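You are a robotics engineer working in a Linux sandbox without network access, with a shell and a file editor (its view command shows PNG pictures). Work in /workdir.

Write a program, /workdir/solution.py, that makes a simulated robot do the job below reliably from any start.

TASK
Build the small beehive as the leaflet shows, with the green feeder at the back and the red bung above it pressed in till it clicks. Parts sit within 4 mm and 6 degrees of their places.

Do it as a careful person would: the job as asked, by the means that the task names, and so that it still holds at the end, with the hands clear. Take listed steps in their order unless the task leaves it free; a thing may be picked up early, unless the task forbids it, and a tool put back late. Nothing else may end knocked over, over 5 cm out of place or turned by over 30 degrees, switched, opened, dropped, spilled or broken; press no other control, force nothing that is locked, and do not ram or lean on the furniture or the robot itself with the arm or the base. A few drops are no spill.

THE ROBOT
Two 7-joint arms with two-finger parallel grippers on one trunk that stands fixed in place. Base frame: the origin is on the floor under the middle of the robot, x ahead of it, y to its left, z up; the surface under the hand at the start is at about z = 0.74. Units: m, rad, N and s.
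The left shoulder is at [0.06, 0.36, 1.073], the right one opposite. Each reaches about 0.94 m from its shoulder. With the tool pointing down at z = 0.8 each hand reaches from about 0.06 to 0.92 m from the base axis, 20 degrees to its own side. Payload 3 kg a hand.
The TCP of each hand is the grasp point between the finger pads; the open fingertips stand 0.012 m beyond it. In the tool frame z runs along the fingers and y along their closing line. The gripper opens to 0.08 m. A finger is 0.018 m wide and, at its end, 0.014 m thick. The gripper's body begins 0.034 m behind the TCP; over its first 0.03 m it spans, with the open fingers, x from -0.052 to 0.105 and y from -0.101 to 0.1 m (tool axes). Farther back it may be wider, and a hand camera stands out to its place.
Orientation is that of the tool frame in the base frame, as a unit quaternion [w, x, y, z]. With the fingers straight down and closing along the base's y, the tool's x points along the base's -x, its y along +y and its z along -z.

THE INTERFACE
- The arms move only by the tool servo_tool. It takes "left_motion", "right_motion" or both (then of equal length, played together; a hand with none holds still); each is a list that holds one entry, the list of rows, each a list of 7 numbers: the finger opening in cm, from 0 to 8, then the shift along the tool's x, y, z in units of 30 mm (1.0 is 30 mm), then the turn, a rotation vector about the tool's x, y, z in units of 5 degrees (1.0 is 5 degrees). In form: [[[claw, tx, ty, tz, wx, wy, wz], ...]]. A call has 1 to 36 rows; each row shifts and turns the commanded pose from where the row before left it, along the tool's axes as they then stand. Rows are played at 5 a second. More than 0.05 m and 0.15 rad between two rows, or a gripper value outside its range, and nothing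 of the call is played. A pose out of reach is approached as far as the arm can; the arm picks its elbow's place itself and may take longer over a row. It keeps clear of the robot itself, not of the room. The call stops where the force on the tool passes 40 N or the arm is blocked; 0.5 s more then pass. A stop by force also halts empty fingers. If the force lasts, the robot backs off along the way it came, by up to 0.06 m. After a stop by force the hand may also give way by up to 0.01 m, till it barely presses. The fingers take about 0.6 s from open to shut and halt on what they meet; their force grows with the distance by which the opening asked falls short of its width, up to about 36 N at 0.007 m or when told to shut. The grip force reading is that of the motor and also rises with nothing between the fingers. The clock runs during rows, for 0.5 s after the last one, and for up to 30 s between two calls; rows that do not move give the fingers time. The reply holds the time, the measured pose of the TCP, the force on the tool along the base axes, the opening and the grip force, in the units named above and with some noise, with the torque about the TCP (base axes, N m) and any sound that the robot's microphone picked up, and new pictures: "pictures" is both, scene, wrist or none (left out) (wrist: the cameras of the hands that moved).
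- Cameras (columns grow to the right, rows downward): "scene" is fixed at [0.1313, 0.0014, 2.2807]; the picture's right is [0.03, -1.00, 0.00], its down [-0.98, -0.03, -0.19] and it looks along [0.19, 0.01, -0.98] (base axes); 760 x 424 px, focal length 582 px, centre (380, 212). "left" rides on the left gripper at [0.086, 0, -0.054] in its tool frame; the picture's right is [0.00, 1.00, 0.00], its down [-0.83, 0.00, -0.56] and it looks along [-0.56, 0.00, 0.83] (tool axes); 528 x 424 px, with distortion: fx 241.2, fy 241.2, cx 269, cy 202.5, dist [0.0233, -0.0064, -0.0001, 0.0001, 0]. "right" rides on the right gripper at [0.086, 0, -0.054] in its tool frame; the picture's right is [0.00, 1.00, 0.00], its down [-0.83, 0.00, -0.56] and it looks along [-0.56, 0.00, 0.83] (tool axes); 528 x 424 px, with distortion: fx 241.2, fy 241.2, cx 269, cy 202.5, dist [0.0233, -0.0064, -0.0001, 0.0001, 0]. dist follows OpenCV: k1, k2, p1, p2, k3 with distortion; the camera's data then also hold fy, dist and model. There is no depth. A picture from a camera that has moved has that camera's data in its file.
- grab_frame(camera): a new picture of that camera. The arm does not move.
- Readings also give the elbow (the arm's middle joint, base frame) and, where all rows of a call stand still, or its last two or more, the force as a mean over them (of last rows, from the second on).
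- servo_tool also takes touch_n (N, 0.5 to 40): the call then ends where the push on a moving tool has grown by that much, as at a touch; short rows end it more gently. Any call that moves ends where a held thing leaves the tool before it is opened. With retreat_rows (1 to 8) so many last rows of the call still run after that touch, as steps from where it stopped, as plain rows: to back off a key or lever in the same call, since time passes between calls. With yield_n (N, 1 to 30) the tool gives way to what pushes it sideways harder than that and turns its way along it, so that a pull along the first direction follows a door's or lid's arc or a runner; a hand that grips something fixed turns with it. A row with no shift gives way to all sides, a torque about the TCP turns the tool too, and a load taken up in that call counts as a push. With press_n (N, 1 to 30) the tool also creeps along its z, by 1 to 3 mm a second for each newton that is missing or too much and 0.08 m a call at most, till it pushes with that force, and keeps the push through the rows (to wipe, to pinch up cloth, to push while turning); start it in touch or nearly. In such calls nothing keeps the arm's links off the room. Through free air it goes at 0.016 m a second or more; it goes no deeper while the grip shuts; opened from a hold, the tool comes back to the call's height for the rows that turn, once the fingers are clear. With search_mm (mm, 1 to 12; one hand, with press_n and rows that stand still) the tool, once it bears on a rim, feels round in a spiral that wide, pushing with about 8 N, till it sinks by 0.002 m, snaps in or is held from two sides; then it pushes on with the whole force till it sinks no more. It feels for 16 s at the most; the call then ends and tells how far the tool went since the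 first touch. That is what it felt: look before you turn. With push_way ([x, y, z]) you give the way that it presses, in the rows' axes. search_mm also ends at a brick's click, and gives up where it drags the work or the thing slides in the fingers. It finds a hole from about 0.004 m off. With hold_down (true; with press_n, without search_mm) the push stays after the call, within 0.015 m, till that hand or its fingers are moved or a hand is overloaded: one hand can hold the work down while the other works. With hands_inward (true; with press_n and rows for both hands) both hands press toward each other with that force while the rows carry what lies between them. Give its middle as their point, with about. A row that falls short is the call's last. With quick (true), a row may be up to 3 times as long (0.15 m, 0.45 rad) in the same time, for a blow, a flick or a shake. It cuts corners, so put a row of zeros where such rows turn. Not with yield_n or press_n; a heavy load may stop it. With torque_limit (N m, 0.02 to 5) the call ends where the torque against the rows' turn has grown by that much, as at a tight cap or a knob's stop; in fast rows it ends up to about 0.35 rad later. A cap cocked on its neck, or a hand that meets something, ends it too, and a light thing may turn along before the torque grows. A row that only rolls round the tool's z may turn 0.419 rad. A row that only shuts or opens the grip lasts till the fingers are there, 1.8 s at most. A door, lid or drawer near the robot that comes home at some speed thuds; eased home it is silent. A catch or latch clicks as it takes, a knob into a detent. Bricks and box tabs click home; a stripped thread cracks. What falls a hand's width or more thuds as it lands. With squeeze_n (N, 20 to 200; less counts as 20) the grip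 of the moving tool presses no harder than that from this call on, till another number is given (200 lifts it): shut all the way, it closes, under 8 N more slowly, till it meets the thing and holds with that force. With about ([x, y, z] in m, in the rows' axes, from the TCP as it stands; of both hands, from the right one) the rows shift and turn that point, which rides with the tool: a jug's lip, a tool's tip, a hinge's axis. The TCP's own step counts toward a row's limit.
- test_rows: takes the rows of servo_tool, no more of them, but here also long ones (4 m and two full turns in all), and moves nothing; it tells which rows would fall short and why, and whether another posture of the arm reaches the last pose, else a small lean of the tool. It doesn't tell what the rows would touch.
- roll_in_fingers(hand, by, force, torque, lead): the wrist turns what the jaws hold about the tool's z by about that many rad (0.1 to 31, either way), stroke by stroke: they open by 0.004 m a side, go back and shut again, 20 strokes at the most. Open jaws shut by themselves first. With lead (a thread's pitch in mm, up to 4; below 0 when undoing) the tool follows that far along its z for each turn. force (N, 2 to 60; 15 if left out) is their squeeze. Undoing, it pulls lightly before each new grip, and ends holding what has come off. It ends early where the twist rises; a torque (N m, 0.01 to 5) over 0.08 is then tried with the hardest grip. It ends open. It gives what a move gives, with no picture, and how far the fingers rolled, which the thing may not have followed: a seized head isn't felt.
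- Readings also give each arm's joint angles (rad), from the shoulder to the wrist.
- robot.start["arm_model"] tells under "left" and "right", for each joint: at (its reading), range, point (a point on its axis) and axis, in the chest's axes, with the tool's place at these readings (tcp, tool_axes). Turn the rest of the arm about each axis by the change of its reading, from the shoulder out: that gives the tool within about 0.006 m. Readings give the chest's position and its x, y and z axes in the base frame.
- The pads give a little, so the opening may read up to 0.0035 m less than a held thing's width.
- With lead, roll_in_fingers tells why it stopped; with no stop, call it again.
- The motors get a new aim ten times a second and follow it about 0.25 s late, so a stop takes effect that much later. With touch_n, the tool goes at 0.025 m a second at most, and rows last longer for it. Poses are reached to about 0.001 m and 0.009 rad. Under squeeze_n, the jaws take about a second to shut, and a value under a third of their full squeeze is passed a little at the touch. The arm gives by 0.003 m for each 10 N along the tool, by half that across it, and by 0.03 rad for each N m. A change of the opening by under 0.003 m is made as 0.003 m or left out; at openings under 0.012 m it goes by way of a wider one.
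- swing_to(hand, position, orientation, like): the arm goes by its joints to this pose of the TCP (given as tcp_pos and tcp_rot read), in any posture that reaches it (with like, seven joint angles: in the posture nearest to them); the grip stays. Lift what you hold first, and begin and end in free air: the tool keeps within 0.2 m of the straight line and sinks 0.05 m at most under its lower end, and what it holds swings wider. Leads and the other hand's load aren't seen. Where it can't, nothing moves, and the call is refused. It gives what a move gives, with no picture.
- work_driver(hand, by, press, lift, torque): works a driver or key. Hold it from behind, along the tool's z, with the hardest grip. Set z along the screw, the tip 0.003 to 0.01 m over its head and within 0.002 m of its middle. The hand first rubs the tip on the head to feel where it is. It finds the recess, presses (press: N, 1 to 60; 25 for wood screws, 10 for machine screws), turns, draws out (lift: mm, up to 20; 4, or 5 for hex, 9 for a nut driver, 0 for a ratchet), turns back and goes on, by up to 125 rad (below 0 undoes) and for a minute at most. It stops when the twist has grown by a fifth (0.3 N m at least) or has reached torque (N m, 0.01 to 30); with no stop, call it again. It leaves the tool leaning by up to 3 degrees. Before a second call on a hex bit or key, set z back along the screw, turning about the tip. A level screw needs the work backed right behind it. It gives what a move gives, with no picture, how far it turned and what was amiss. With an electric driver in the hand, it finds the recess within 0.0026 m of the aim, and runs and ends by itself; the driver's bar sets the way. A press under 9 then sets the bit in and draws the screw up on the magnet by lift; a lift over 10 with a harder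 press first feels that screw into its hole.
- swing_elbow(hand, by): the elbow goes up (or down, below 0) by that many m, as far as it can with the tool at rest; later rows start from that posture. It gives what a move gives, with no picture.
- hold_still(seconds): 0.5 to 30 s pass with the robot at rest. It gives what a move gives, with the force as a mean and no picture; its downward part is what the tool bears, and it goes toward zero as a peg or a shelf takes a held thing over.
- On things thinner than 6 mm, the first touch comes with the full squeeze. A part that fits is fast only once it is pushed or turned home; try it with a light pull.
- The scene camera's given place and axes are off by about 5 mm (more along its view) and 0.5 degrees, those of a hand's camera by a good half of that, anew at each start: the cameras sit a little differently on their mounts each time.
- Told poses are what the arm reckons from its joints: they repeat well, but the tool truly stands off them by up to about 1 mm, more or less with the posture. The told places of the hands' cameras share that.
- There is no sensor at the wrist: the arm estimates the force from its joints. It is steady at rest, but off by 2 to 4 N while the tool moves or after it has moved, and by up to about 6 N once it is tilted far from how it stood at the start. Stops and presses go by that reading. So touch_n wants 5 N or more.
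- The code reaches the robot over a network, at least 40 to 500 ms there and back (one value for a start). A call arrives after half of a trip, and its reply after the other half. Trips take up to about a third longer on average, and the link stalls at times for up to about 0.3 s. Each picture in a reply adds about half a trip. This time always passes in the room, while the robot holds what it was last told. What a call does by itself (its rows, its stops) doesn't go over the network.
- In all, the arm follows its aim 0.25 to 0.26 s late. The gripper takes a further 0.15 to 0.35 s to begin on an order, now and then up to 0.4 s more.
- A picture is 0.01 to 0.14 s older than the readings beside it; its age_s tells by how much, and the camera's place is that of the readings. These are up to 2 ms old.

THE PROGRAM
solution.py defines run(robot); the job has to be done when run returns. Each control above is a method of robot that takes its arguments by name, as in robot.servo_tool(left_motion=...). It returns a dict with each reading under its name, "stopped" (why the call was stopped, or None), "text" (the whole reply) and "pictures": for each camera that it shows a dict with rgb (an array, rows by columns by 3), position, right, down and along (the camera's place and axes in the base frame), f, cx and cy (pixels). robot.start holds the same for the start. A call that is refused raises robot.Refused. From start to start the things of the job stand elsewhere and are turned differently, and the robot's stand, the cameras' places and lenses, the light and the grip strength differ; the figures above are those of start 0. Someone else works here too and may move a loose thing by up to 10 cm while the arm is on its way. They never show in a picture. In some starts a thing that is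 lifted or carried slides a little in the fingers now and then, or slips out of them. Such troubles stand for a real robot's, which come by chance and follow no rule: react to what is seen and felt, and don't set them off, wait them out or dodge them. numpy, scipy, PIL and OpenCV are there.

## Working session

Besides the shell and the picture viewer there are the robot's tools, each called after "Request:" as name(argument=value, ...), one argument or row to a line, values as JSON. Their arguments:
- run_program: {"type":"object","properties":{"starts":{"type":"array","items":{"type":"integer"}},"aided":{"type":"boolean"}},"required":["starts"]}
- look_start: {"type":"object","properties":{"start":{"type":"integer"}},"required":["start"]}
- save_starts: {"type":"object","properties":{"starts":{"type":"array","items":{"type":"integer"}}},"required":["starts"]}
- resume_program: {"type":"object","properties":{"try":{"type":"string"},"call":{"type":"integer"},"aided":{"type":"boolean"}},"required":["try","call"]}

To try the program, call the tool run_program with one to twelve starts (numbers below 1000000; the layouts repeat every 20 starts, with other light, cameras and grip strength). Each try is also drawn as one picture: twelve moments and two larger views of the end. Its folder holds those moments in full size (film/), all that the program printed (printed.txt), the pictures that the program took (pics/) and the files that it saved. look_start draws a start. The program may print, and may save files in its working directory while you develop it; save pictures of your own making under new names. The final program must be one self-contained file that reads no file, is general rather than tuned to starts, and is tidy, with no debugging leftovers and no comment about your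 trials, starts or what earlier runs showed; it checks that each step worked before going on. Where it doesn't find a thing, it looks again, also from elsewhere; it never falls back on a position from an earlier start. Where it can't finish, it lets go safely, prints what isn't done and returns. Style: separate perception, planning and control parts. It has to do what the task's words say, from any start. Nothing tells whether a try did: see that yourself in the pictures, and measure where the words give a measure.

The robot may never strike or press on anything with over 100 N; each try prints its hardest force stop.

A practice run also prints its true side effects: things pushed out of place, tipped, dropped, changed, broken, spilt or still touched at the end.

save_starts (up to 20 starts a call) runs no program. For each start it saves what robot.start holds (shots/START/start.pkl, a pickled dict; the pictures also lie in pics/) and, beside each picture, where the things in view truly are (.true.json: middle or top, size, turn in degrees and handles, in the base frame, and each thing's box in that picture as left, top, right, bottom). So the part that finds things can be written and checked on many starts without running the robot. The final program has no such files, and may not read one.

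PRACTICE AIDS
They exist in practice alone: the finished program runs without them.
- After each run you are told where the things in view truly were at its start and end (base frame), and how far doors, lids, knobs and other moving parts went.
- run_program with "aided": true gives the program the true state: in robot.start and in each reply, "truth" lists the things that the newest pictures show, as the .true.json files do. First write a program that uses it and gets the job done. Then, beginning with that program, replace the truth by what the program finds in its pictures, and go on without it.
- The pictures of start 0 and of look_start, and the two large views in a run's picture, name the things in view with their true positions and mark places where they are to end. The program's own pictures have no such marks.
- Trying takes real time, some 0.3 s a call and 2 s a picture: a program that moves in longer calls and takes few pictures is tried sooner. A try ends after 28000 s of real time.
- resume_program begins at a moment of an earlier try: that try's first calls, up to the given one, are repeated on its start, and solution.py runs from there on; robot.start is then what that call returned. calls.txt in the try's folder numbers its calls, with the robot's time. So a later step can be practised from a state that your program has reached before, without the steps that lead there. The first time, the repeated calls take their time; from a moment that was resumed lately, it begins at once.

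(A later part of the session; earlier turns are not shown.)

```bash
cd /workdir; md5sum solution.py; ls runs/053_start600; ls runs/053_start600/pics | grep png | tail -60 | tr '\n' ' '; echo; tail -90 runs/053_start600/calls.txt | cut -c1-160; cat dev/mont.py
```

```text
79504dbb65feccd9285fc05f89726f33  solution.py
calls.txt
film
film.png
pics
printed.txt
solution.py
147_left.png 148_right.png 150_left.png 158_left.png 164_left.png 169_left.png 173_left.png 179_left.png 180_right.png 182_left.png 190_left.png 196_left.png 199_left.png 206_left.png 207_right.png 209_left.png 217_left.png 222_left.png 228_left.png 231_left.png 237_left.png 238_right.png 241_left.png 248_left.png 254_left.png 257_left.png 262_left.png 263_right.png 265_left.png 270_left.png 277_left.png 279_right.png 286_left.png 288_right.png 291_left.png 298_left.png 299_right.png 303_left.png 311_left.png 316_left.png 319_left.png 324_left.png 326_right.png 343_left.png 344_right.png 347_right.png 355_right.png 362_right.png 366_right.png 371_right.png 373_left.png 376_left.png 380_left.png 388_left.png 390_right.png 396_left.png 398_right.png 401_left.png 407_left.png 408_right.png 
276 541.7 s servo_tool
277 543.1 s servo_tool
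278 543.3 s grab_frame
279 544.5 s servo_tool
280 545.4 s servo_tool
281 547.3 s servo_tool
282 548.6 s servo_tool
283 548.7 s grab_frame
284 553.5 s servo_tool
285 553.7 s grab_frame
286 556.0 s servo_tool
287 557.5 s servo_tool
288 559.4 s servo_tool
289 560.7 s servo_tool
290 562.0 s servo_tool
291 563.3 s servo_tool
292 564.6 s servo_tool
293 565.9 s servo_tool
294 567.2 s servo_tool
295 568.4 s servo_tool
296 569.7 s servo_tool
297 571.0 s servo_tool
298 572.3 s servo_tool
299 575.4 s servo_tool
300 577.4 s servo_tool
301 577.5 s grab_frame
302 577.9 s grab_frame
303 581.9 s servo_tool
304 585.1 s servo_tool
305 585.3 s grab_frame
306 586.7 s servo_tool
307 587.6 s servo_tool
308 592.7 s servo_tool
309 594.6 s servo_tool
310 595.9 s servo_tool
311 596.7 s servo_tool
312 596.9 s grab_frame
313 599.1 s servo_tool
314 602.5 s servo_tool
315 604.0 s swing_elbow
316 608.3 s servo_tool
317 611.2 s servo_tool
318 613.1 s servo_tool
319 613.2 s grab_frame
320 615.4 s servo_tool
321 618.3 s servo_tool
322 618.5 s grab_frame
323 619.7 s servo_tool
324 620.6 s servo_tool
325 622.7 s servo_tool
326 624.2 s servo_tool
327 624.3 s grab_frame
328 628.3 s servo_tool
329 628.5 s grab_frame
330 635.0 s servo_tool
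331 638.1 s servo_tool
332 638.3 s grab_frame
333 643.9 s servo_tool
334 645.1 s swing_elbow
335 646.4 s servo_tool
336 646.6 s grab_frame
337 649.6 s servo_tool
338 650.5 s servo_tool
339 655.6 s servo_tool
340 657.5 s servo_tool
341 658.8 s servo_tool
342 659.7 s servo_tool
343 659.9 s grab_frame
344 663.1 s servo_tool
345 663.2 s grab_frame
346 666.4 s servo_tool
347 669.1 s servo_tool
348 673.4 s servo_tool
349 678.7 s servo_tool
350 680.4 s servo_tool
351 680.6 s grab_frame
352 684.6 s servo_tool
353 684.8 s grab_frame
354 686.8 s servo_tool
355 688.6 s servo_tool
356 688.8 s grab_frame
357 690.3 s servo_tool
358 691.2 s servo_tool
359 693.1 s servo_tool
360 694.7 s servo_tool
361 694.9 s grab_frame
362 695.2 s grab_frame
363 700.0 s servo_tool
364 701.5 s swing_elbow
365 705.3 s servo_tool
import cv2,numpy as np,sys
# mont.py out cols scale dir names...
out,cols,sc,d=sys.argv[1],int(sys.argv[2]),float(sys.argv[3]),sys.argv[4]
ims=[]
for n in sys.argv[5:]:
    im=cv2.imread(f'{d}/{n}.png')
    if im.shape[1]==528: im=im[0:360,40:500]
    im=np.clip(255*(im/255.)**0.7,0,255).astype(np.uint8)
    im=cv2.resize(im,None,fx=sc,fy=sc,interpolation=cv2.INTER_CUBIC)
    cv2.putText(im,n,(5,18),0,0.6,(0,255,255),2); ims.append(im)
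while len(ims)%cols: ims.append(ims[0]*0)
cv2.imwrite(out,np.vstack([np.hstack(ims[i:i+cols]) for i in range(0,len(ims),cols)]))
```

View /workdir/runs/053_start602/film.png

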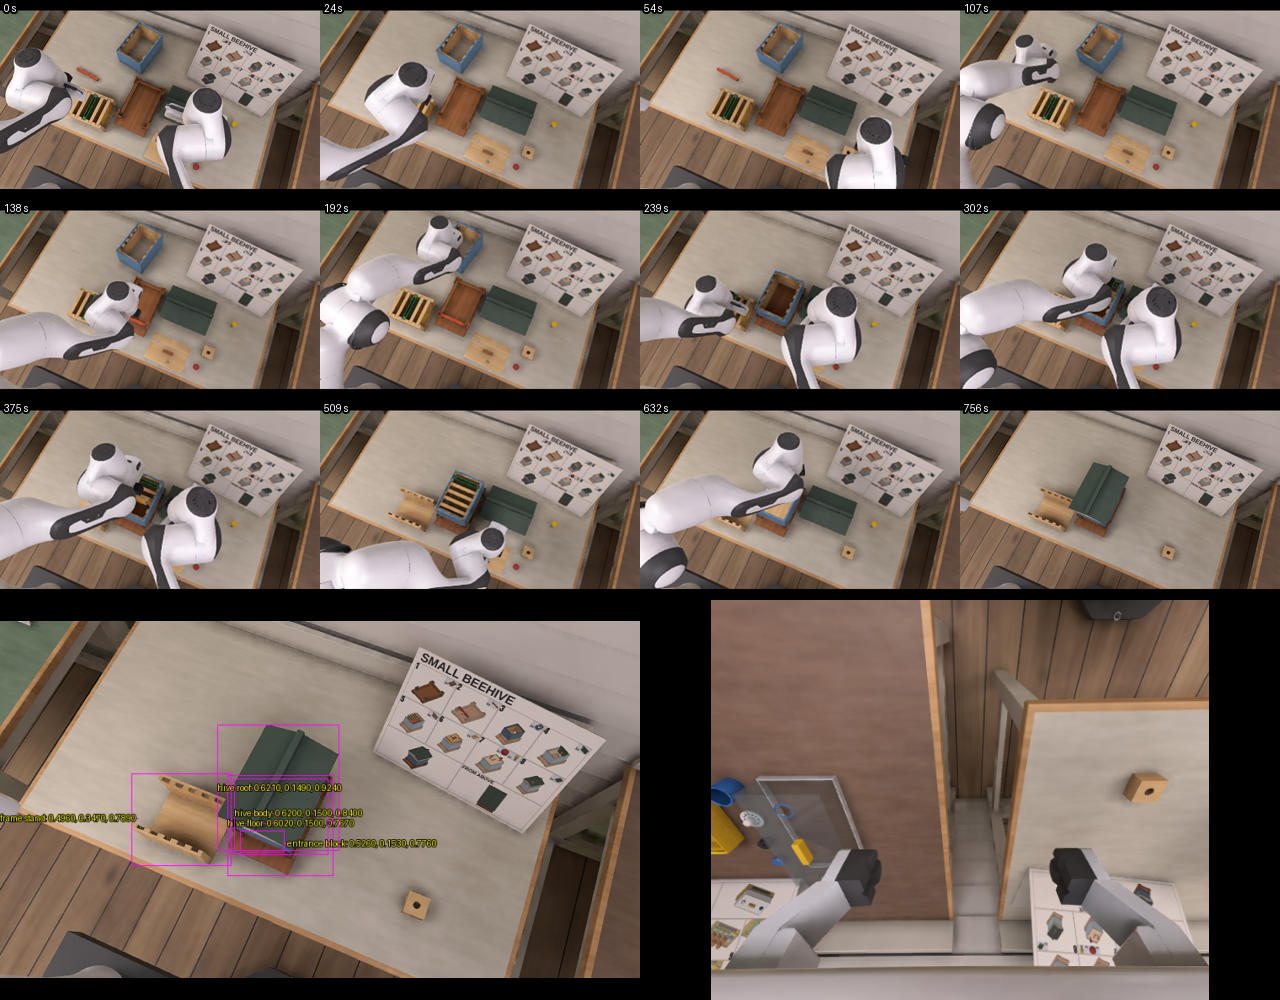

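```bash
cd /workdir; cat runs/053_start600/pics/343_left.json | head -40 | tr -d '\n ' ; echo; cat > dev/inside.py <<'E'
# inside.py out runs... : per run, last picture that shows the feeder from above, and the two pictures that checked the cage
import sys,glob,json,cv2,numpy as np
def crop(f,label):
    im=cv2.imread(f)[0:330,70:470]
    im=np.clip(255*(im/255.)**0.75,0,255).astype(np.uint8)
    cv2.putText(im,label+' '+f.split('/')[-1][:-4],(4,16),0,0.5,(0,255,255),2); return im
rows=[]
for run in sys.argv[2:]:
    fs=sorted(f for f in glob.glob(run+'/pics/*.png') if 'scene' not in f and not f.split('/')[-1].startswith('000'))
    def green(f):
        im=cv2.imread(f)[20:300,120:420].astype(float)+1; b,g,r=im.transpose(2,0,1)
        return ((g/r>1.45)&(g/b>1.4)&(g>35)).sum()
    def crimson(f):
        im=cv2.imread(f)[20:300,120:420].astype(float)+1; b,g,r=im.transpose(2,0,1)
        return ((r/g>2.0)&(r/b>2.0)&(abs(g-b)<0.12*r)&(r>70)).sum()
    g=[f for f in fs[-45:-12] if green(f)>500]
    tag=run[-3:]
    rows.append(np.hstack([crop(g[-1] if g else fs[0],tag),crop(fs[-11],tag),crop(fs[-10],tag),crop(fs[-9],tag)]))
cv2.imwrite(sys.argv[1],np.vstack(rows))
E
python dev/inside.py v/a.png runs/053_start60[0-4]; python dev/inside.py v/b.png runs/053_start60[5-9]
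```

```text
{"position":[0.5178,0.2539,1.0968],"right":[0.8689,0.4949,0.0031],"down":[0.4079,-0.7198,0.5616],"along":[0.2802,-0.4868,-0.8273],"f":241.2,"cx":269.0,"cy":202.5,"fy":241.2,"dist":[0.0233,-0.0064,-0.0001,0.0001,0],"model":"radial","age_s":0.037}
```

View /workdir/v/a.png

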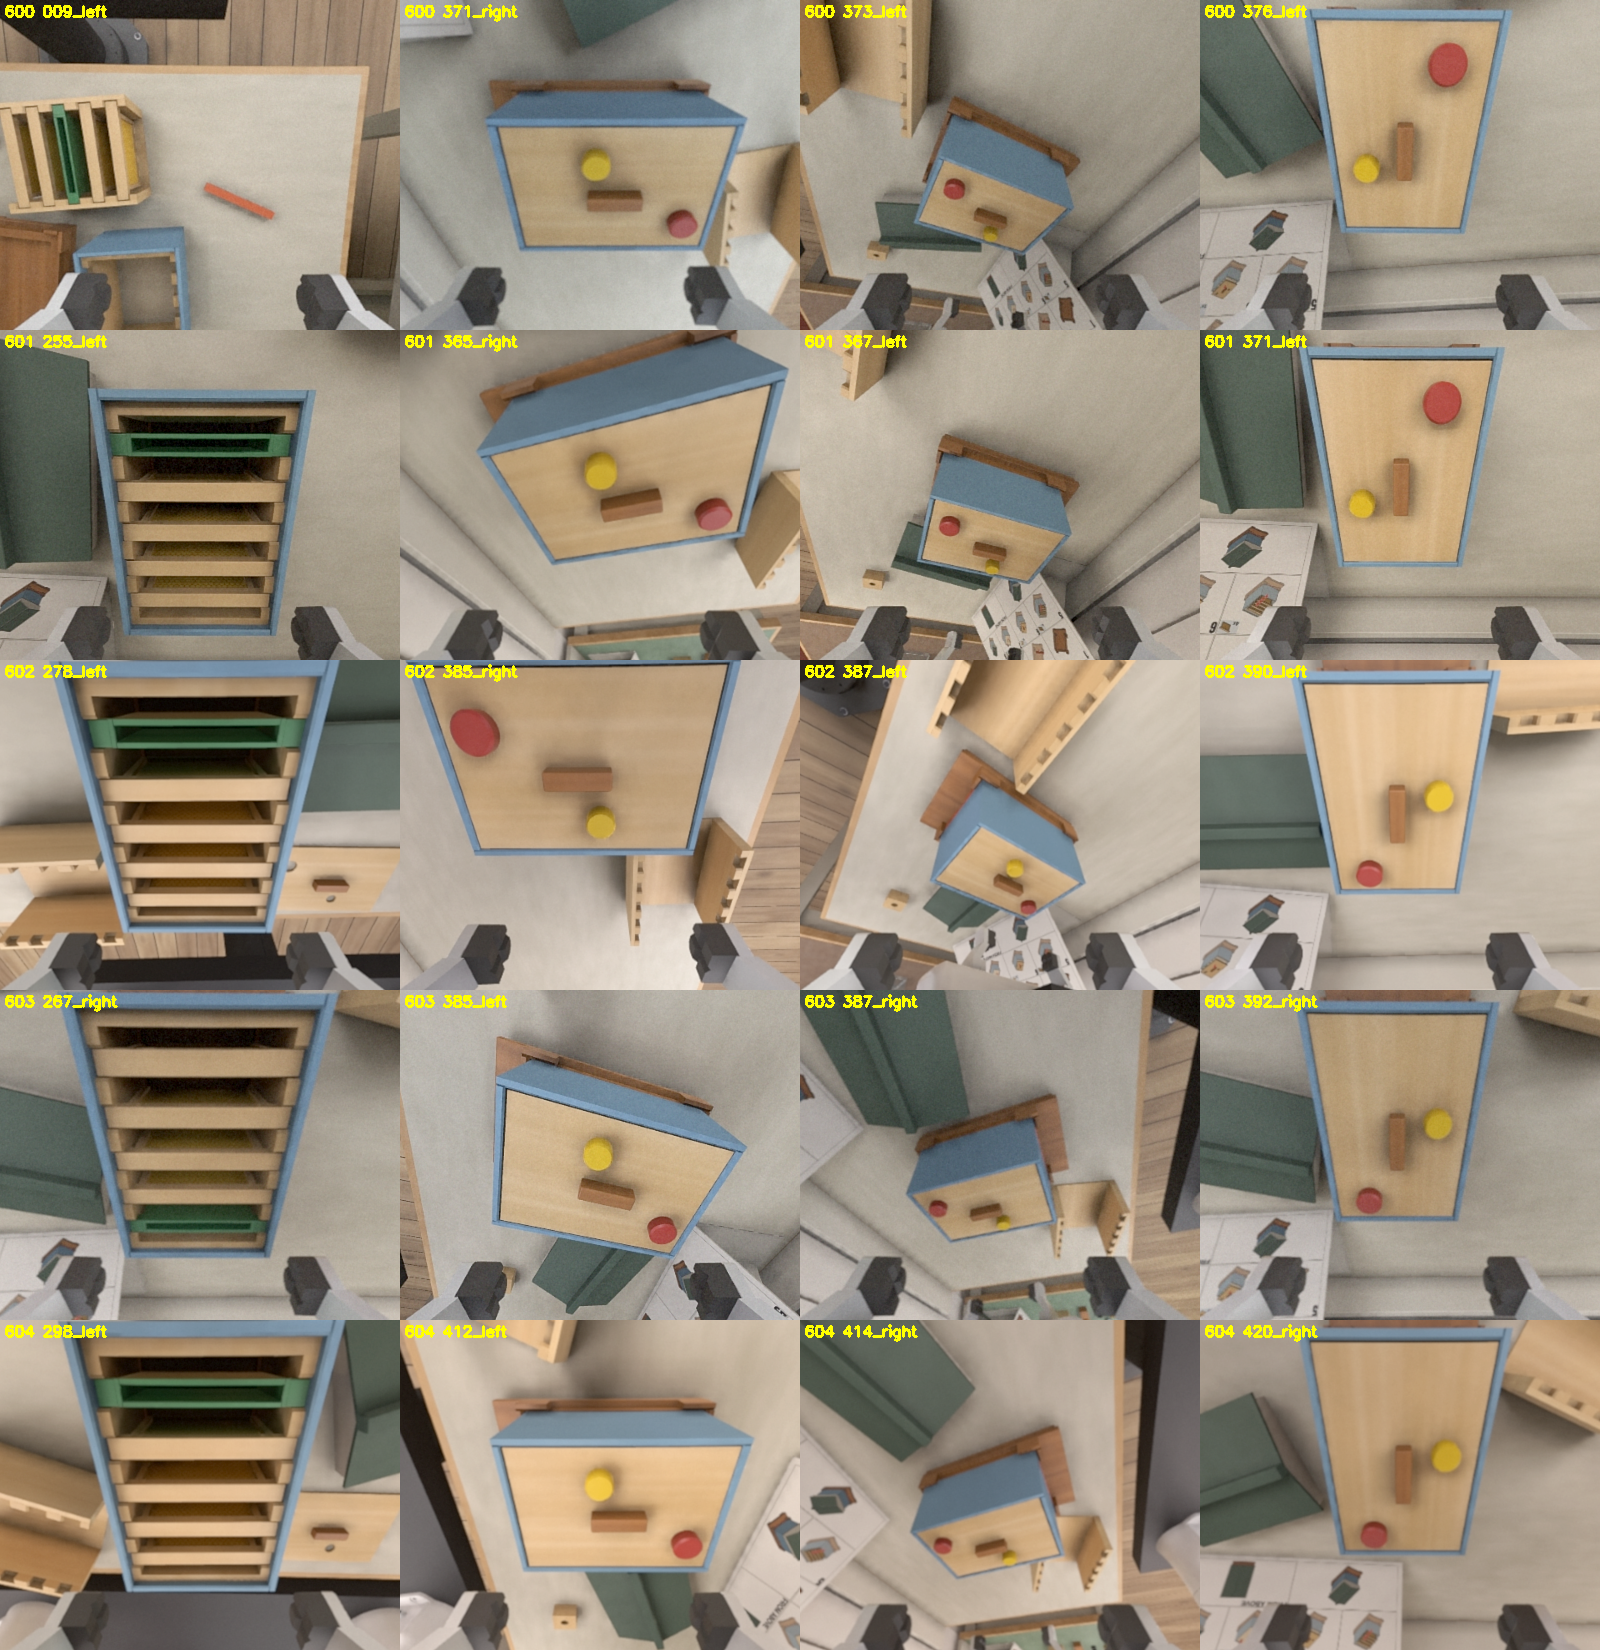

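View /workdir/v/b.png

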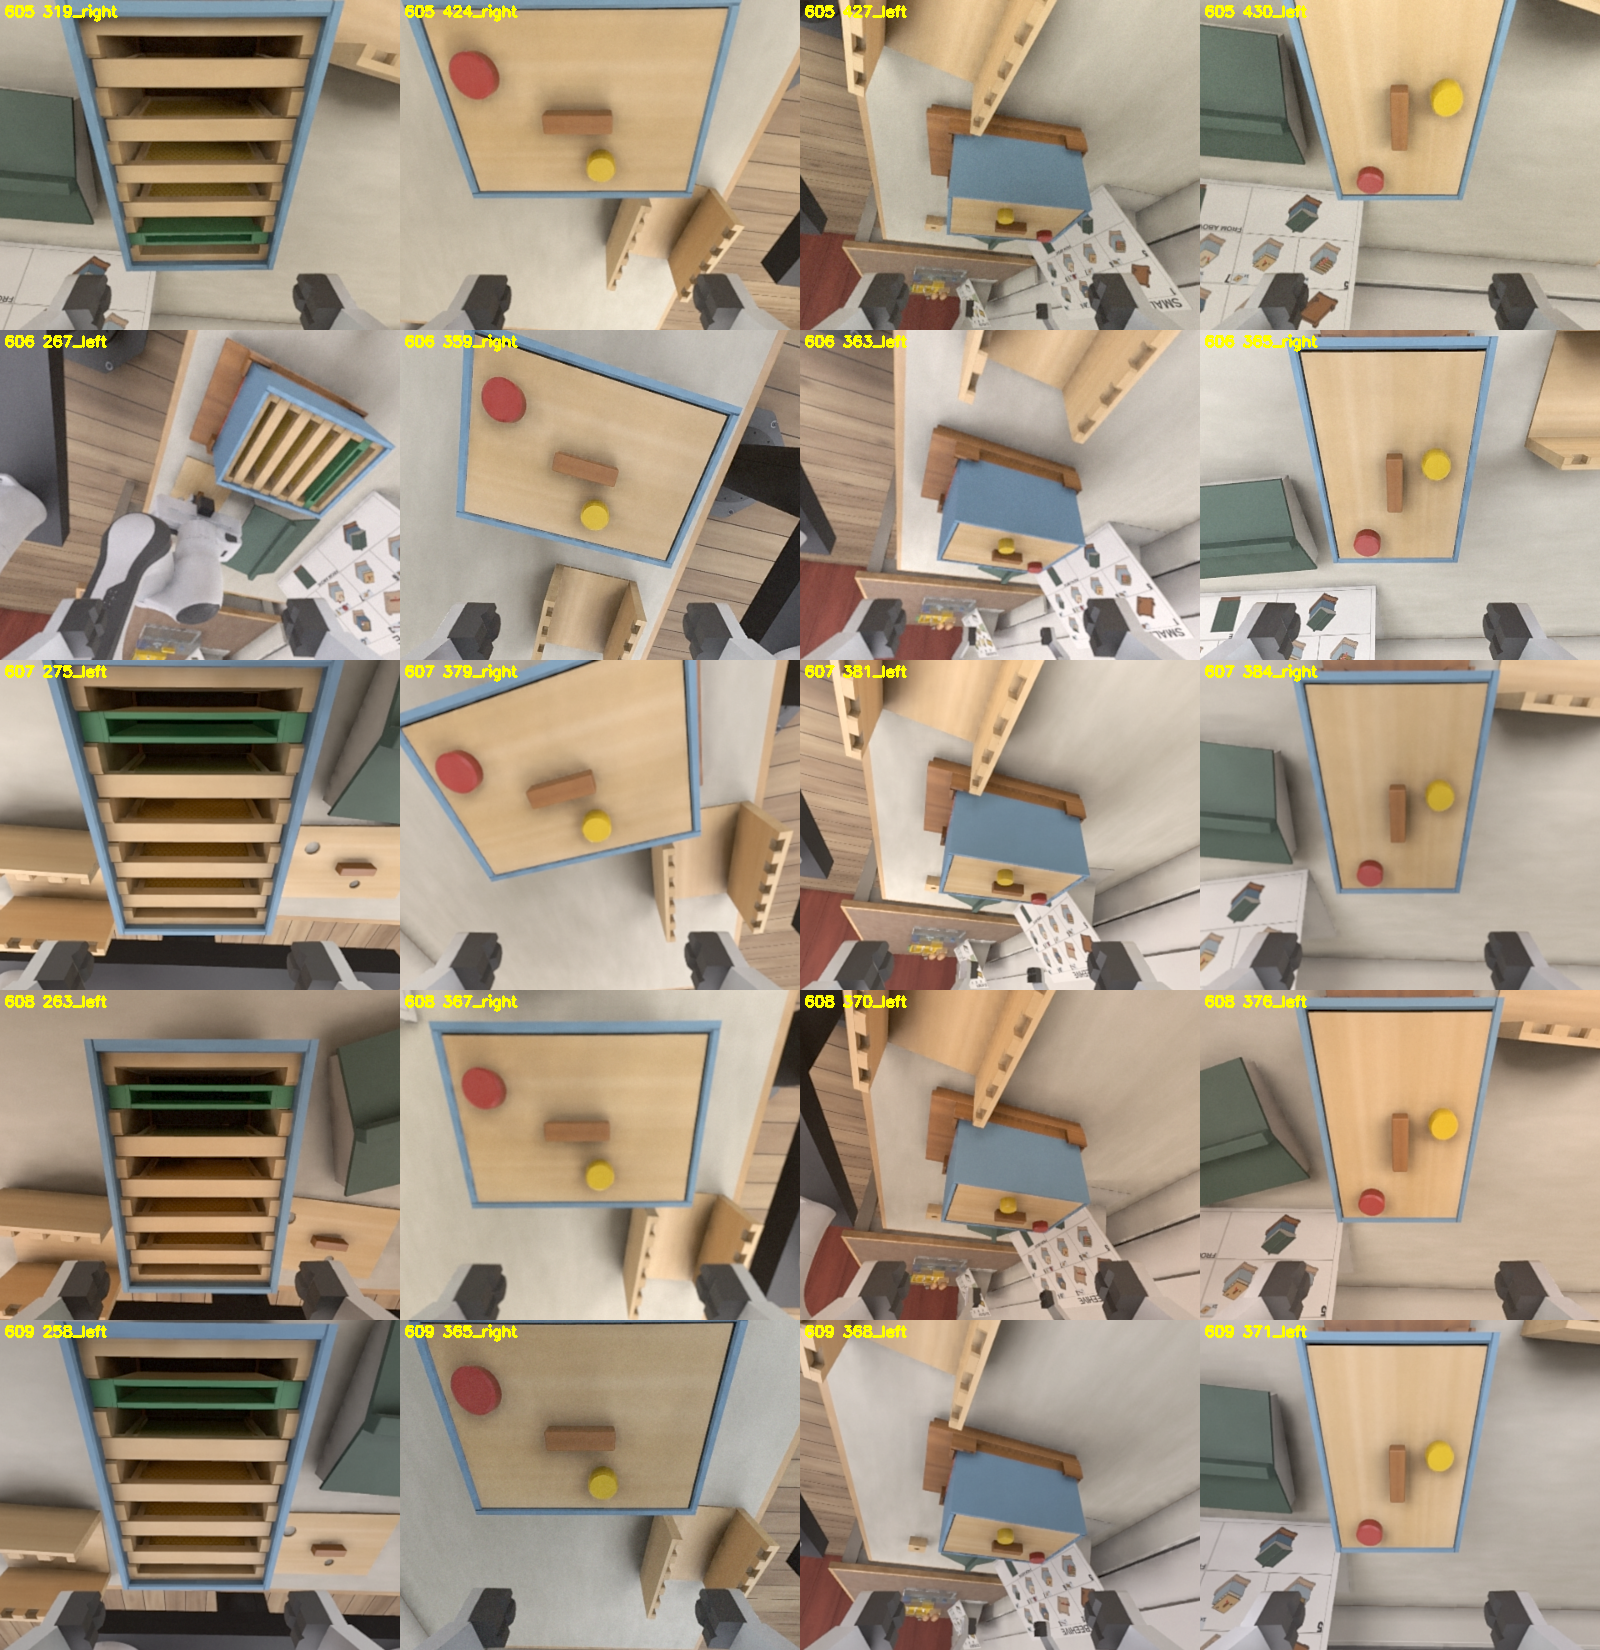

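Request:
run_program(
  starts=[610,611,612,613,614,615,616,617,618,619],
)

```text
start 610: the program ran to its end; ended at 955 s after 487 calls; force stops 0; side effects: none; picture: runs/054_start610/film.png
truly, at the start (base frame, m): hive floor middle [0.536, 0.188, 0.767], turned -94.0 degrees; entrance block middle [0.572, 0.607, 0.748], turned -9.0 degrees; hive body middle [0.709, 0.432, 0.796], turned 22.0 degrees; comb frame middle [0.492, 0.475, 0.793], turned -2.0 degrees; comb frame middle [0.491, 0.442, 0.793], turned -2.0 degrees; comb frame middle [0.489, 0.374, 0.793], turned -2.0 degrees; comb frame middle [0.488, 0.34, 0.793], turned -2.0 degrees; frame feeder middle [0.49, 0.408, 0.793], turned -2.0 degrees; crown board middle [0.404, -0.016, 0.751], turned 5.0 degrees; queen cage middle [0.631, -0.22, 0.767], turned 46.0 degrees; hive roof middle [0.605, -0.035, 0.782], turned 0.0 degrees; feed bung middle [0.361, -0.193, 0.75], turned 109.0 degrees; cage block middle [0.47, -0.175, 0.755], turned -90.0 degrees; frame stand middle [0.49, 0.408, 0.789], turned -2.0 degrees; leaflet middle [0.88, -0.117, 0.873], turned -83.0 degrees
truly, at the end (base frame, m): hive floor middle [0.536, 0.188, 0.767], turned -94.0 degrees; entrance block middle [0.46, 0.193, 0.776], turned -94.0 degrees; hive body middle [0.554, 0.185, 0.84], turned 86.0 degrees; hive roof middle [0.556, 0.186, 0.924], turned 86.0 degrees; frame stand middle [0.49, 0.405, 0.789], turned -1.0 degrees
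Trouble: the comb frame slipped out of the fingers.
Trouble: could not take the bung: the fingers closed to 0 mm.
Trouble: the bung is not seen in its place.
The hive is built.

start 611: the program ran to its end; ended at 746 s after 354 calls; force stops 0; side effects: none; picture: runs/054_start611/film.png
truly, at the start (base frame, m): hive floor middle [0.48, 0.1, 0.767], turned -97.0 degrees; entrance block middle [0.471, 0.446, 0.748], turned 169.0 degrees; hive body middle [0.623, 0.293, 0.796], turned 94.0 degrees; comb frame middle [0.367, 0.381, 0.793], turned 4.0 degrees; comb frame middle [0.369, 0.347, 0.793], turned 4.0 degrees; comb frame middle [0.374, 0.28, 0.793], turned 4.0 degrees; comb frame middle [0.376, 0.246, 0.793], turned 4.0 degrees; frame feeder middle [0.371, 0.314, 0.793], turned 4.0 degrees; crown board middle [0.353, -0.125, 0.751], turned 4.0 degrees; queen cage middle [0.284, 0.048, 0.767], turned 0.0 degrees; hive roof middle [0.55, -0.151, 0.782], turned -1.0 degrees; feed bung middle [0.358, -0.336, 0.75], turned 111.0 degrees; frame stand middle [0.371, 0.314, 0.789], turned 4.0 degrees
truly, at the end (base frame, m): hive floor middle [0.48, 0.1, 0.767], turned -97.0 degrees; entrance block middle [0.404, 0.11, 0.776], turned 83.0 degrees; hive body middle [0.497, 0.098, 0.84], turned 83.0 degrees; hive roof middle [0.496, 0.098, 0.924], turned 83.0 degrees; frame stand middle [0.371, 0.312, 0.789], turned 4.0 degrees
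The hive is built.

start 612: the program ran to its end; ended at 774 s after 372 calls; force stops 0; side effects: none; picture: runs/054_start612/film.png
truly, at the start (base frame, m): hive floor middle [0.696, 0.113, 0.767], turned 90.0 degrees; entrance block middle [0.681, 0.533, 0.748], turned -127.0 degrees; hive body middle [0.838, 0.357, 0.796], turned 102.0 degrees; comb frame middle [0.558, 0.385, 0.793], turned 9.0 degrees; comb frame middle [0.563, 0.351, 0.793], turned 9.0 degrees; comb frame middle [0.573, 0.284, 0.793], turned 9.0 degrees; comb frame middle [0.578, 0.25, 0.793], turned 9.0 degrees; frame feeder middle [0.568, 0.317, 0.793], turned 9.0 degrees; crown board middle [0.504, -0.103, 0.751], turned 6.0 degrees; queen cage middle [0.496, -0.359, 0.767], turned 81.0 degrees; hive roof middle [0.697, -0.106, 0.782], turned -3.0 degrees; feed bung middle [0.457, -0.258, 0.75], turned -1.0 degrees; frame stand middle [0.568, 0.317, 0.789], turned 9.0 degrees; cage block middle [0.57, -0.275, 0.755], turned -90.0 degrees
truly, at the end (base frame, m): hive floor middle [0.696, 0.113, 0.767], turned 90.0 degrees; hive body middle [0.679, 0.114, 0.84], turned 90.0 degrees; hive roof middle [0.679, 0.114, 0.924], turned -89.0 degrees
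Trouble: could not take the body: the hand met something on its way.
The hive is built.

start 613: the program ran to its end; ended at 832 s after 390 calls; force stops 0; side effects: none; picture: runs/054_start613/film.png
truly, at the start (base frame, m): hive floor middle [0.644, 0.206, 0.767], turned -90.0 degrees; entrance block middle [0.447, 0.565, 0.748], turned -5.0 degrees; hive body middle [0.723, 0.468, 0.796], turned -150.0 degrees; comb frame middle [0.493, 0.492, 0.793], turned -15.0 degrees; comb frame middle [0.484, 0.459, 0.793], turned -15.0 degrees; comb frame middle [0.465, 0.394, 0.793], turned -15.0 degrees; comb frame middle [0.456, 0.361, 0.793], turned -15.0 degrees; frame feeder middle [0.475, 0.426, 0.793], turned -15.0 degrees; crown board middle [0.465, 0.008, 0.751], turned 8.0 degrees; queen cage middle [0.66, -0.207, 0.767], turned 39.0 degrees; hive roof middle [0.667, -0.02, 0.782], turned 3.0 degrees; frame stand middle [0.475, 0.426, 0.789], turned -15.0 degrees; cage block middle [0.52, -0.175, 0.755], turned -90.0 degrees; leaflet middle [0.925, -0.141, 0.873], turned -92.0 degrees
truly, at the end (base frame, m): hive floor middle [0.644, 0.206, 0.767], turned -90.0 degrees; entrance block middle [0.568, 0.206, 0.776], turned -90.0 degrees; hive body middle [0.663, 0.205, 0.84], turned -90.0 degrees; hive roof middle [0.665, 0.205, 0.924], turned 90.0 degrees; frame stand middle [0.475, 0.429, 0.789], turned -15.0 degrees
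The hive is built.

start 614: the program ran to its end; ended at 751 s after 370 calls; force stops 0; side effects: none; picture: runs/054_start614/film.png
truly, at the start (base frame, m): hive floor middle [0.541, 0.19, 0.767], turned -95.0 degrees; entrance block middle [0.737, 0.608, 0.748], turned 16.0 degrees; hive body middle [0.637, 0.41, 0.796], turned 5.0 degrees; comb frame middle [0.454, 0.463, 0.793], turned 0.0 degrees; comb frame middle [0.454, 0.429, 0.793], turned 0.0 degrees; comb frame middle [0.455, 0.361, 0.793], turned 0.0 degrees; comb frame middle [0.455, 0.327, 0.793], turned 0.0 degrees; frame feeder middle [0.455, 0.395, 0.793], turned 0.0 degrees; crown board middle [0.472, -0.015, 0.751], turned 0.0 degrees; queen cage middle [0.554, -0.188, 0.767], turned -8.0 degrees; hive roof middle [0.716, -0.117, 0.782], turned -2.0 degrees; feed bung middle [0.456, -0.198, 0.75], turned 166.0 degrees; frame stand middle [0.455, 0.395, 0.789], turned 0.0 degrees; cage block middle [0.55, -0.226, 0.755], turned -75.0 degrees
truly, at the end (base frame, m): hive floor middle [0.541, 0.19, 0.767], turned -95.0 degrees; entrance block middle [0.465, 0.197, 0.776], turned -95.0 degrees; hive body middle [0.558, 0.189, 0.84], turned 85.0 degrees; hive roof middle [0.559, 0.189, 0.924], turned 85.0 degrees; frame stand middle [0.455, 0.395, 0.789], turned 0.0 degrees
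Trouble: the feeder slipped out of the fingers.
The hive is built.

start 615: the program ran to its end; ended at 695 s after 357 calls; force stops 0; side effects: none; picture: runs/054_start615/film.png
truly, at the start (base frame, m): hive floor middle [0.63, 0.005, 0.767], turned 82.0 degrees; entrance block middle [0.536, 0.379, 0.748], turned 8.0 degrees; hive body middle [0.665, 0.22, 0.796], turned 0.0 degrees; comb frame middle [0.455, 0.292, 0.793], turned 6.0 degrees; comb frame middle [0.459, 0.258, 0.793], turned 6.0 degrees; comb frame middle [0.466, 0.191, 0.793], turned 6.0 degrees; comb frame middle [0.47, 0.157, 0.793], turned 6.0 degrees; frame feeder middle [0.462, 0.225, 0.793], turned 6.0 degrees; crown board middle [0.464, -0.223, 0.751], turned -2.0 degrees; queen cage middle [0.459, 0.039, 0.767], turned 141.0 degrees; hive roof middle [0.654, -0.264, 0.782], turned 3.0 degrees; feed bung middle [0.45, -0.424, 0.75], turned -128.0 degrees; frame stand middle [0.462, 0.225, 0.789], turned 6.0 degrees
truly, at the end (base frame, m): hive floor middle [0.63, 0.005, 0.767], turned 82.0 degrees; hive body middle [0.613, 0.007, 0.84], turned 82.0 degrees; hive roof middle [0.614, 0.006, 0.924], turned -98.0 degrees; cage block middle [0.52, -0.375, 0.755], turned -90.0 degrees
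The hive is built.

start 616: the program ran to its end; ended at 893 s after 429 calls; force stops 0; side effects: none; picture: runs/054_start616/film.png
truly, at the start (base frame, m): hive floor middle [0.649, 0.029, 0.767], turned -90.0 degrees; entrance block middle [0.575, 0.454, 0.748], turned 178.0 degrees; hive body middle [0.8, 0.286, 0.796], turned 100.0 degrees; comb frame middle [0.562, 0.286, 0.793], turned -4.0 degrees; comb frame middle [0.559, 0.252, 0.793], turned -4.0 degrees; comb frame middle [0.554, 0.185, 0.793], turned -4.0 degrees; comb frame middle [0.552, 0.151, 0.793], turned -4.0 degrees; frame feeder middle [0.557, 0.219, 0.793], turned -4.0 degrees; crown board middle [0.498, -0.188, 0.751], turned 3.0 degrees; queen cage middle [0.501, -0.324, 0.767], turned 37.0 degrees; hive roof middle [0.744, -0.233, 0.782], turned 177.0 degrees; feed bung middle [0.499, -0.395, 0.75], turned -97.0 degrees; frame stand middle [0.557, 0.219, 0.789], turned -4.0 degrees; cage block middle [0.57, -0.325, 0.755], turned -90.0 degrees
truly, at the end (base frame, m): hive floor middle [0.649, 0.029, 0.767], turned -90.0 degrees; entrance block middle [0.572, 0.029, 0.776], turned 90.0 degrees; hive body middle [0.668, 0.029, 0.84], turned 90.0 degrees; hive roof middle [0.667, 0.029, 0.924], turned 90.0 degrees
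Trouble: the bung slipped out of the fingers.
The hive is built.

start 617: the program ran to its end; ended at 666 s after 365 calls; force stops 0; side effects: none; picture: runs/054_start617/film.png
truly, at the start (base frame, m): hive floor middle [0.647, 0.135, 0.767], turned 90.0 degrees; entrance block middle [0.487, 0.547, 0.748], turned -171.0 degrees; hive body middle [0.812, 0.361, 0.796], turned 95.0 degrees; comb frame middle [0.504, 0.417, 0.793], turned 11.0 degrees; comb frame middle [0.511, 0.384, 0.793], turned 11.0 degrees; comb frame middle [0.524, 0.317, 0.793], turned 11.0 degrees; comb frame middle [0.53, 0.284, 0.793], turned 11.0 degrees; frame feeder middle [0.517, 0.35, 0.793], turned 11.0 degrees; crown board middle [0.473, -0.059, 0.751], turned -4.0 degrees; queen cage middle [0.581, -0.345, 0.767], turned 12.0 degrees; hive roof middle [0.683, -0.172, 0.782], turned 169.0 degrees; feed bung middle [0.433, -0.243, 0.75], turned -93.0 degrees; frame stand middle [0.517, 0.35, 0.789], turned 11.0 degrees; cage block middle [0.52, -0.225, 0.755], turned -90.0 degrees
truly, at the end (base frame, m): hive floor middle [0.647, 0.135, 0.767], turned 90.0 degrees; hive body middle [0.63, 0.135, 0.84], turned 90.0 degrees; hive roof middle [0.63, 0.135, 0.924], turned -90.0 degrees; frame stand middle [0.517, 0.351, 0.789], turned 11.0 degrees
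The hive is built.

start 618: the program ran to its end; ended at 698 s after 365 calls; force stops 0; side effects: none; picture: runs/054_start618/film.png
truly, at the start (base frame, m): hive floor middle [0.683, 0.057, 0.767], turned 91.0 degrees; entrance block middle [0.533, 0.491, 0.748], turned 134.0 degrees; hive body middle [0.761, 0.313, 0.796], turned -177.0 degrees; comb frame middle [0.517, 0.346, 0.793], turned 7.0 degrees; comb frame middle [0.522, 0.312, 0.793], turned 7.0 degrees; comb frame middle [0.53, 0.245, 0.793], turned 7.0 degrees; comb frame middle [0.535, 0.211, 0.793], turned 7.0 degrees; frame feeder middle [0.526, 0.279, 0.793], turned 7.0 degrees; crown board middle [0.551, -0.177, 0.751], turned 0.0 degrees; queen cage middle [0.64, -0.431, 0.767], turned 4.0 degrees; hive roof middle [0.756, -0.309, 0.782], turned 92.0 degrees; feed bung middle [0.498, -0.362, 0.75], turned -94.0 degrees; cage block middle [0.57, -0.325, 0.755], turned -90.0 degrees; frame stand middle [0.526, 0.279, 0.789], turned 7.0 degrees
truly, at the end (base frame, m): hive floor middle [0.684, 0.057, 0.767], turned 91.0 degrees; hive body middle [0.667, 0.057, 0.84], turned -89.0 degrees; hive roof middle [0.667, 0.056, 0.924], turned 91.0 degrees
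The hive is built.

start 619: the program ran to its end; ended at 650 s after 363 calls; force stops 0; side effects: none; picture: runs/054_start619/film.png
truly, at the start (base frame, m): hive floor middle [0.587, 0.083, 0.767], turned -89.0 degrees; entrance block middle [0.71, 0.486, 0.748], turned -43.0 degrees; hive body middle [0.711, 0.309, 0.796], turned -6.0 degrees; comb frame middle [0.477, 0.386, 0.793], turned -5.0 degrees; comb frame middle [0.474, 0.352, 0.793], turned -5.0 degrees; comb frame middle [0.468, 0.285, 0.793], turned -5.0 degrees; comb frame middle [0.465, 0.251, 0.793], turned -5.0 degrees; frame feeder middle [0.471, 0.319, 0.793], turned -5.0 degrees; crown board middle [0.464, -0.122, 0.751], turned -10.0 degrees; queen cage middle [0.397, -0.329, 0.767], turned -88.0 degrees; hive roof middle [0.675, -0.172, 0.782], turned 2.0 degrees; feed bung middle [0.53, -0.379, 0.75], turned -178.0 degrees; frame stand middle [0.471, 0.319, 0.789], turned -5.0 degrees; cage block middle [0.52, -0.275, 0.755], turned -90.0 degrees; leaflet middle [0.903, -0.201, 0.873], turned -85.0 degrees
truly, at the end (base frame, m): hive floor middle [0.587, 0.083, 0.767], turned -89.0 degrees; entrance block middle [0.51, 0.082, 0.776], turned -89.0 degrees; hive body middle [0.604, 0.083, 0.84], turned 91.0 degrees; hive roof middle [0.605, 0.082, 0.924], turned -89.0 degrees; frame stand middle [0.471, 0.321, 0.789], turned -5.0 degrees
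The hive is built.
```

```bash
cd /workdir; sed -i 's/g=\[f for f in fs\[-45:-12\] if green(f)>500\]/g=[f for f in fs[-75:-12] if green(f)>300]/' dev/inside.py; python dev/inside.py v/a.png runs/054_start61[0-4]; python dev/inside.py v/b.png runs/054_start61[5-9]; python dev/mont.py v/c.png 3 1 runs/053_start600/pics 262_left 263_right 265_left
```

```text
(no output)
```

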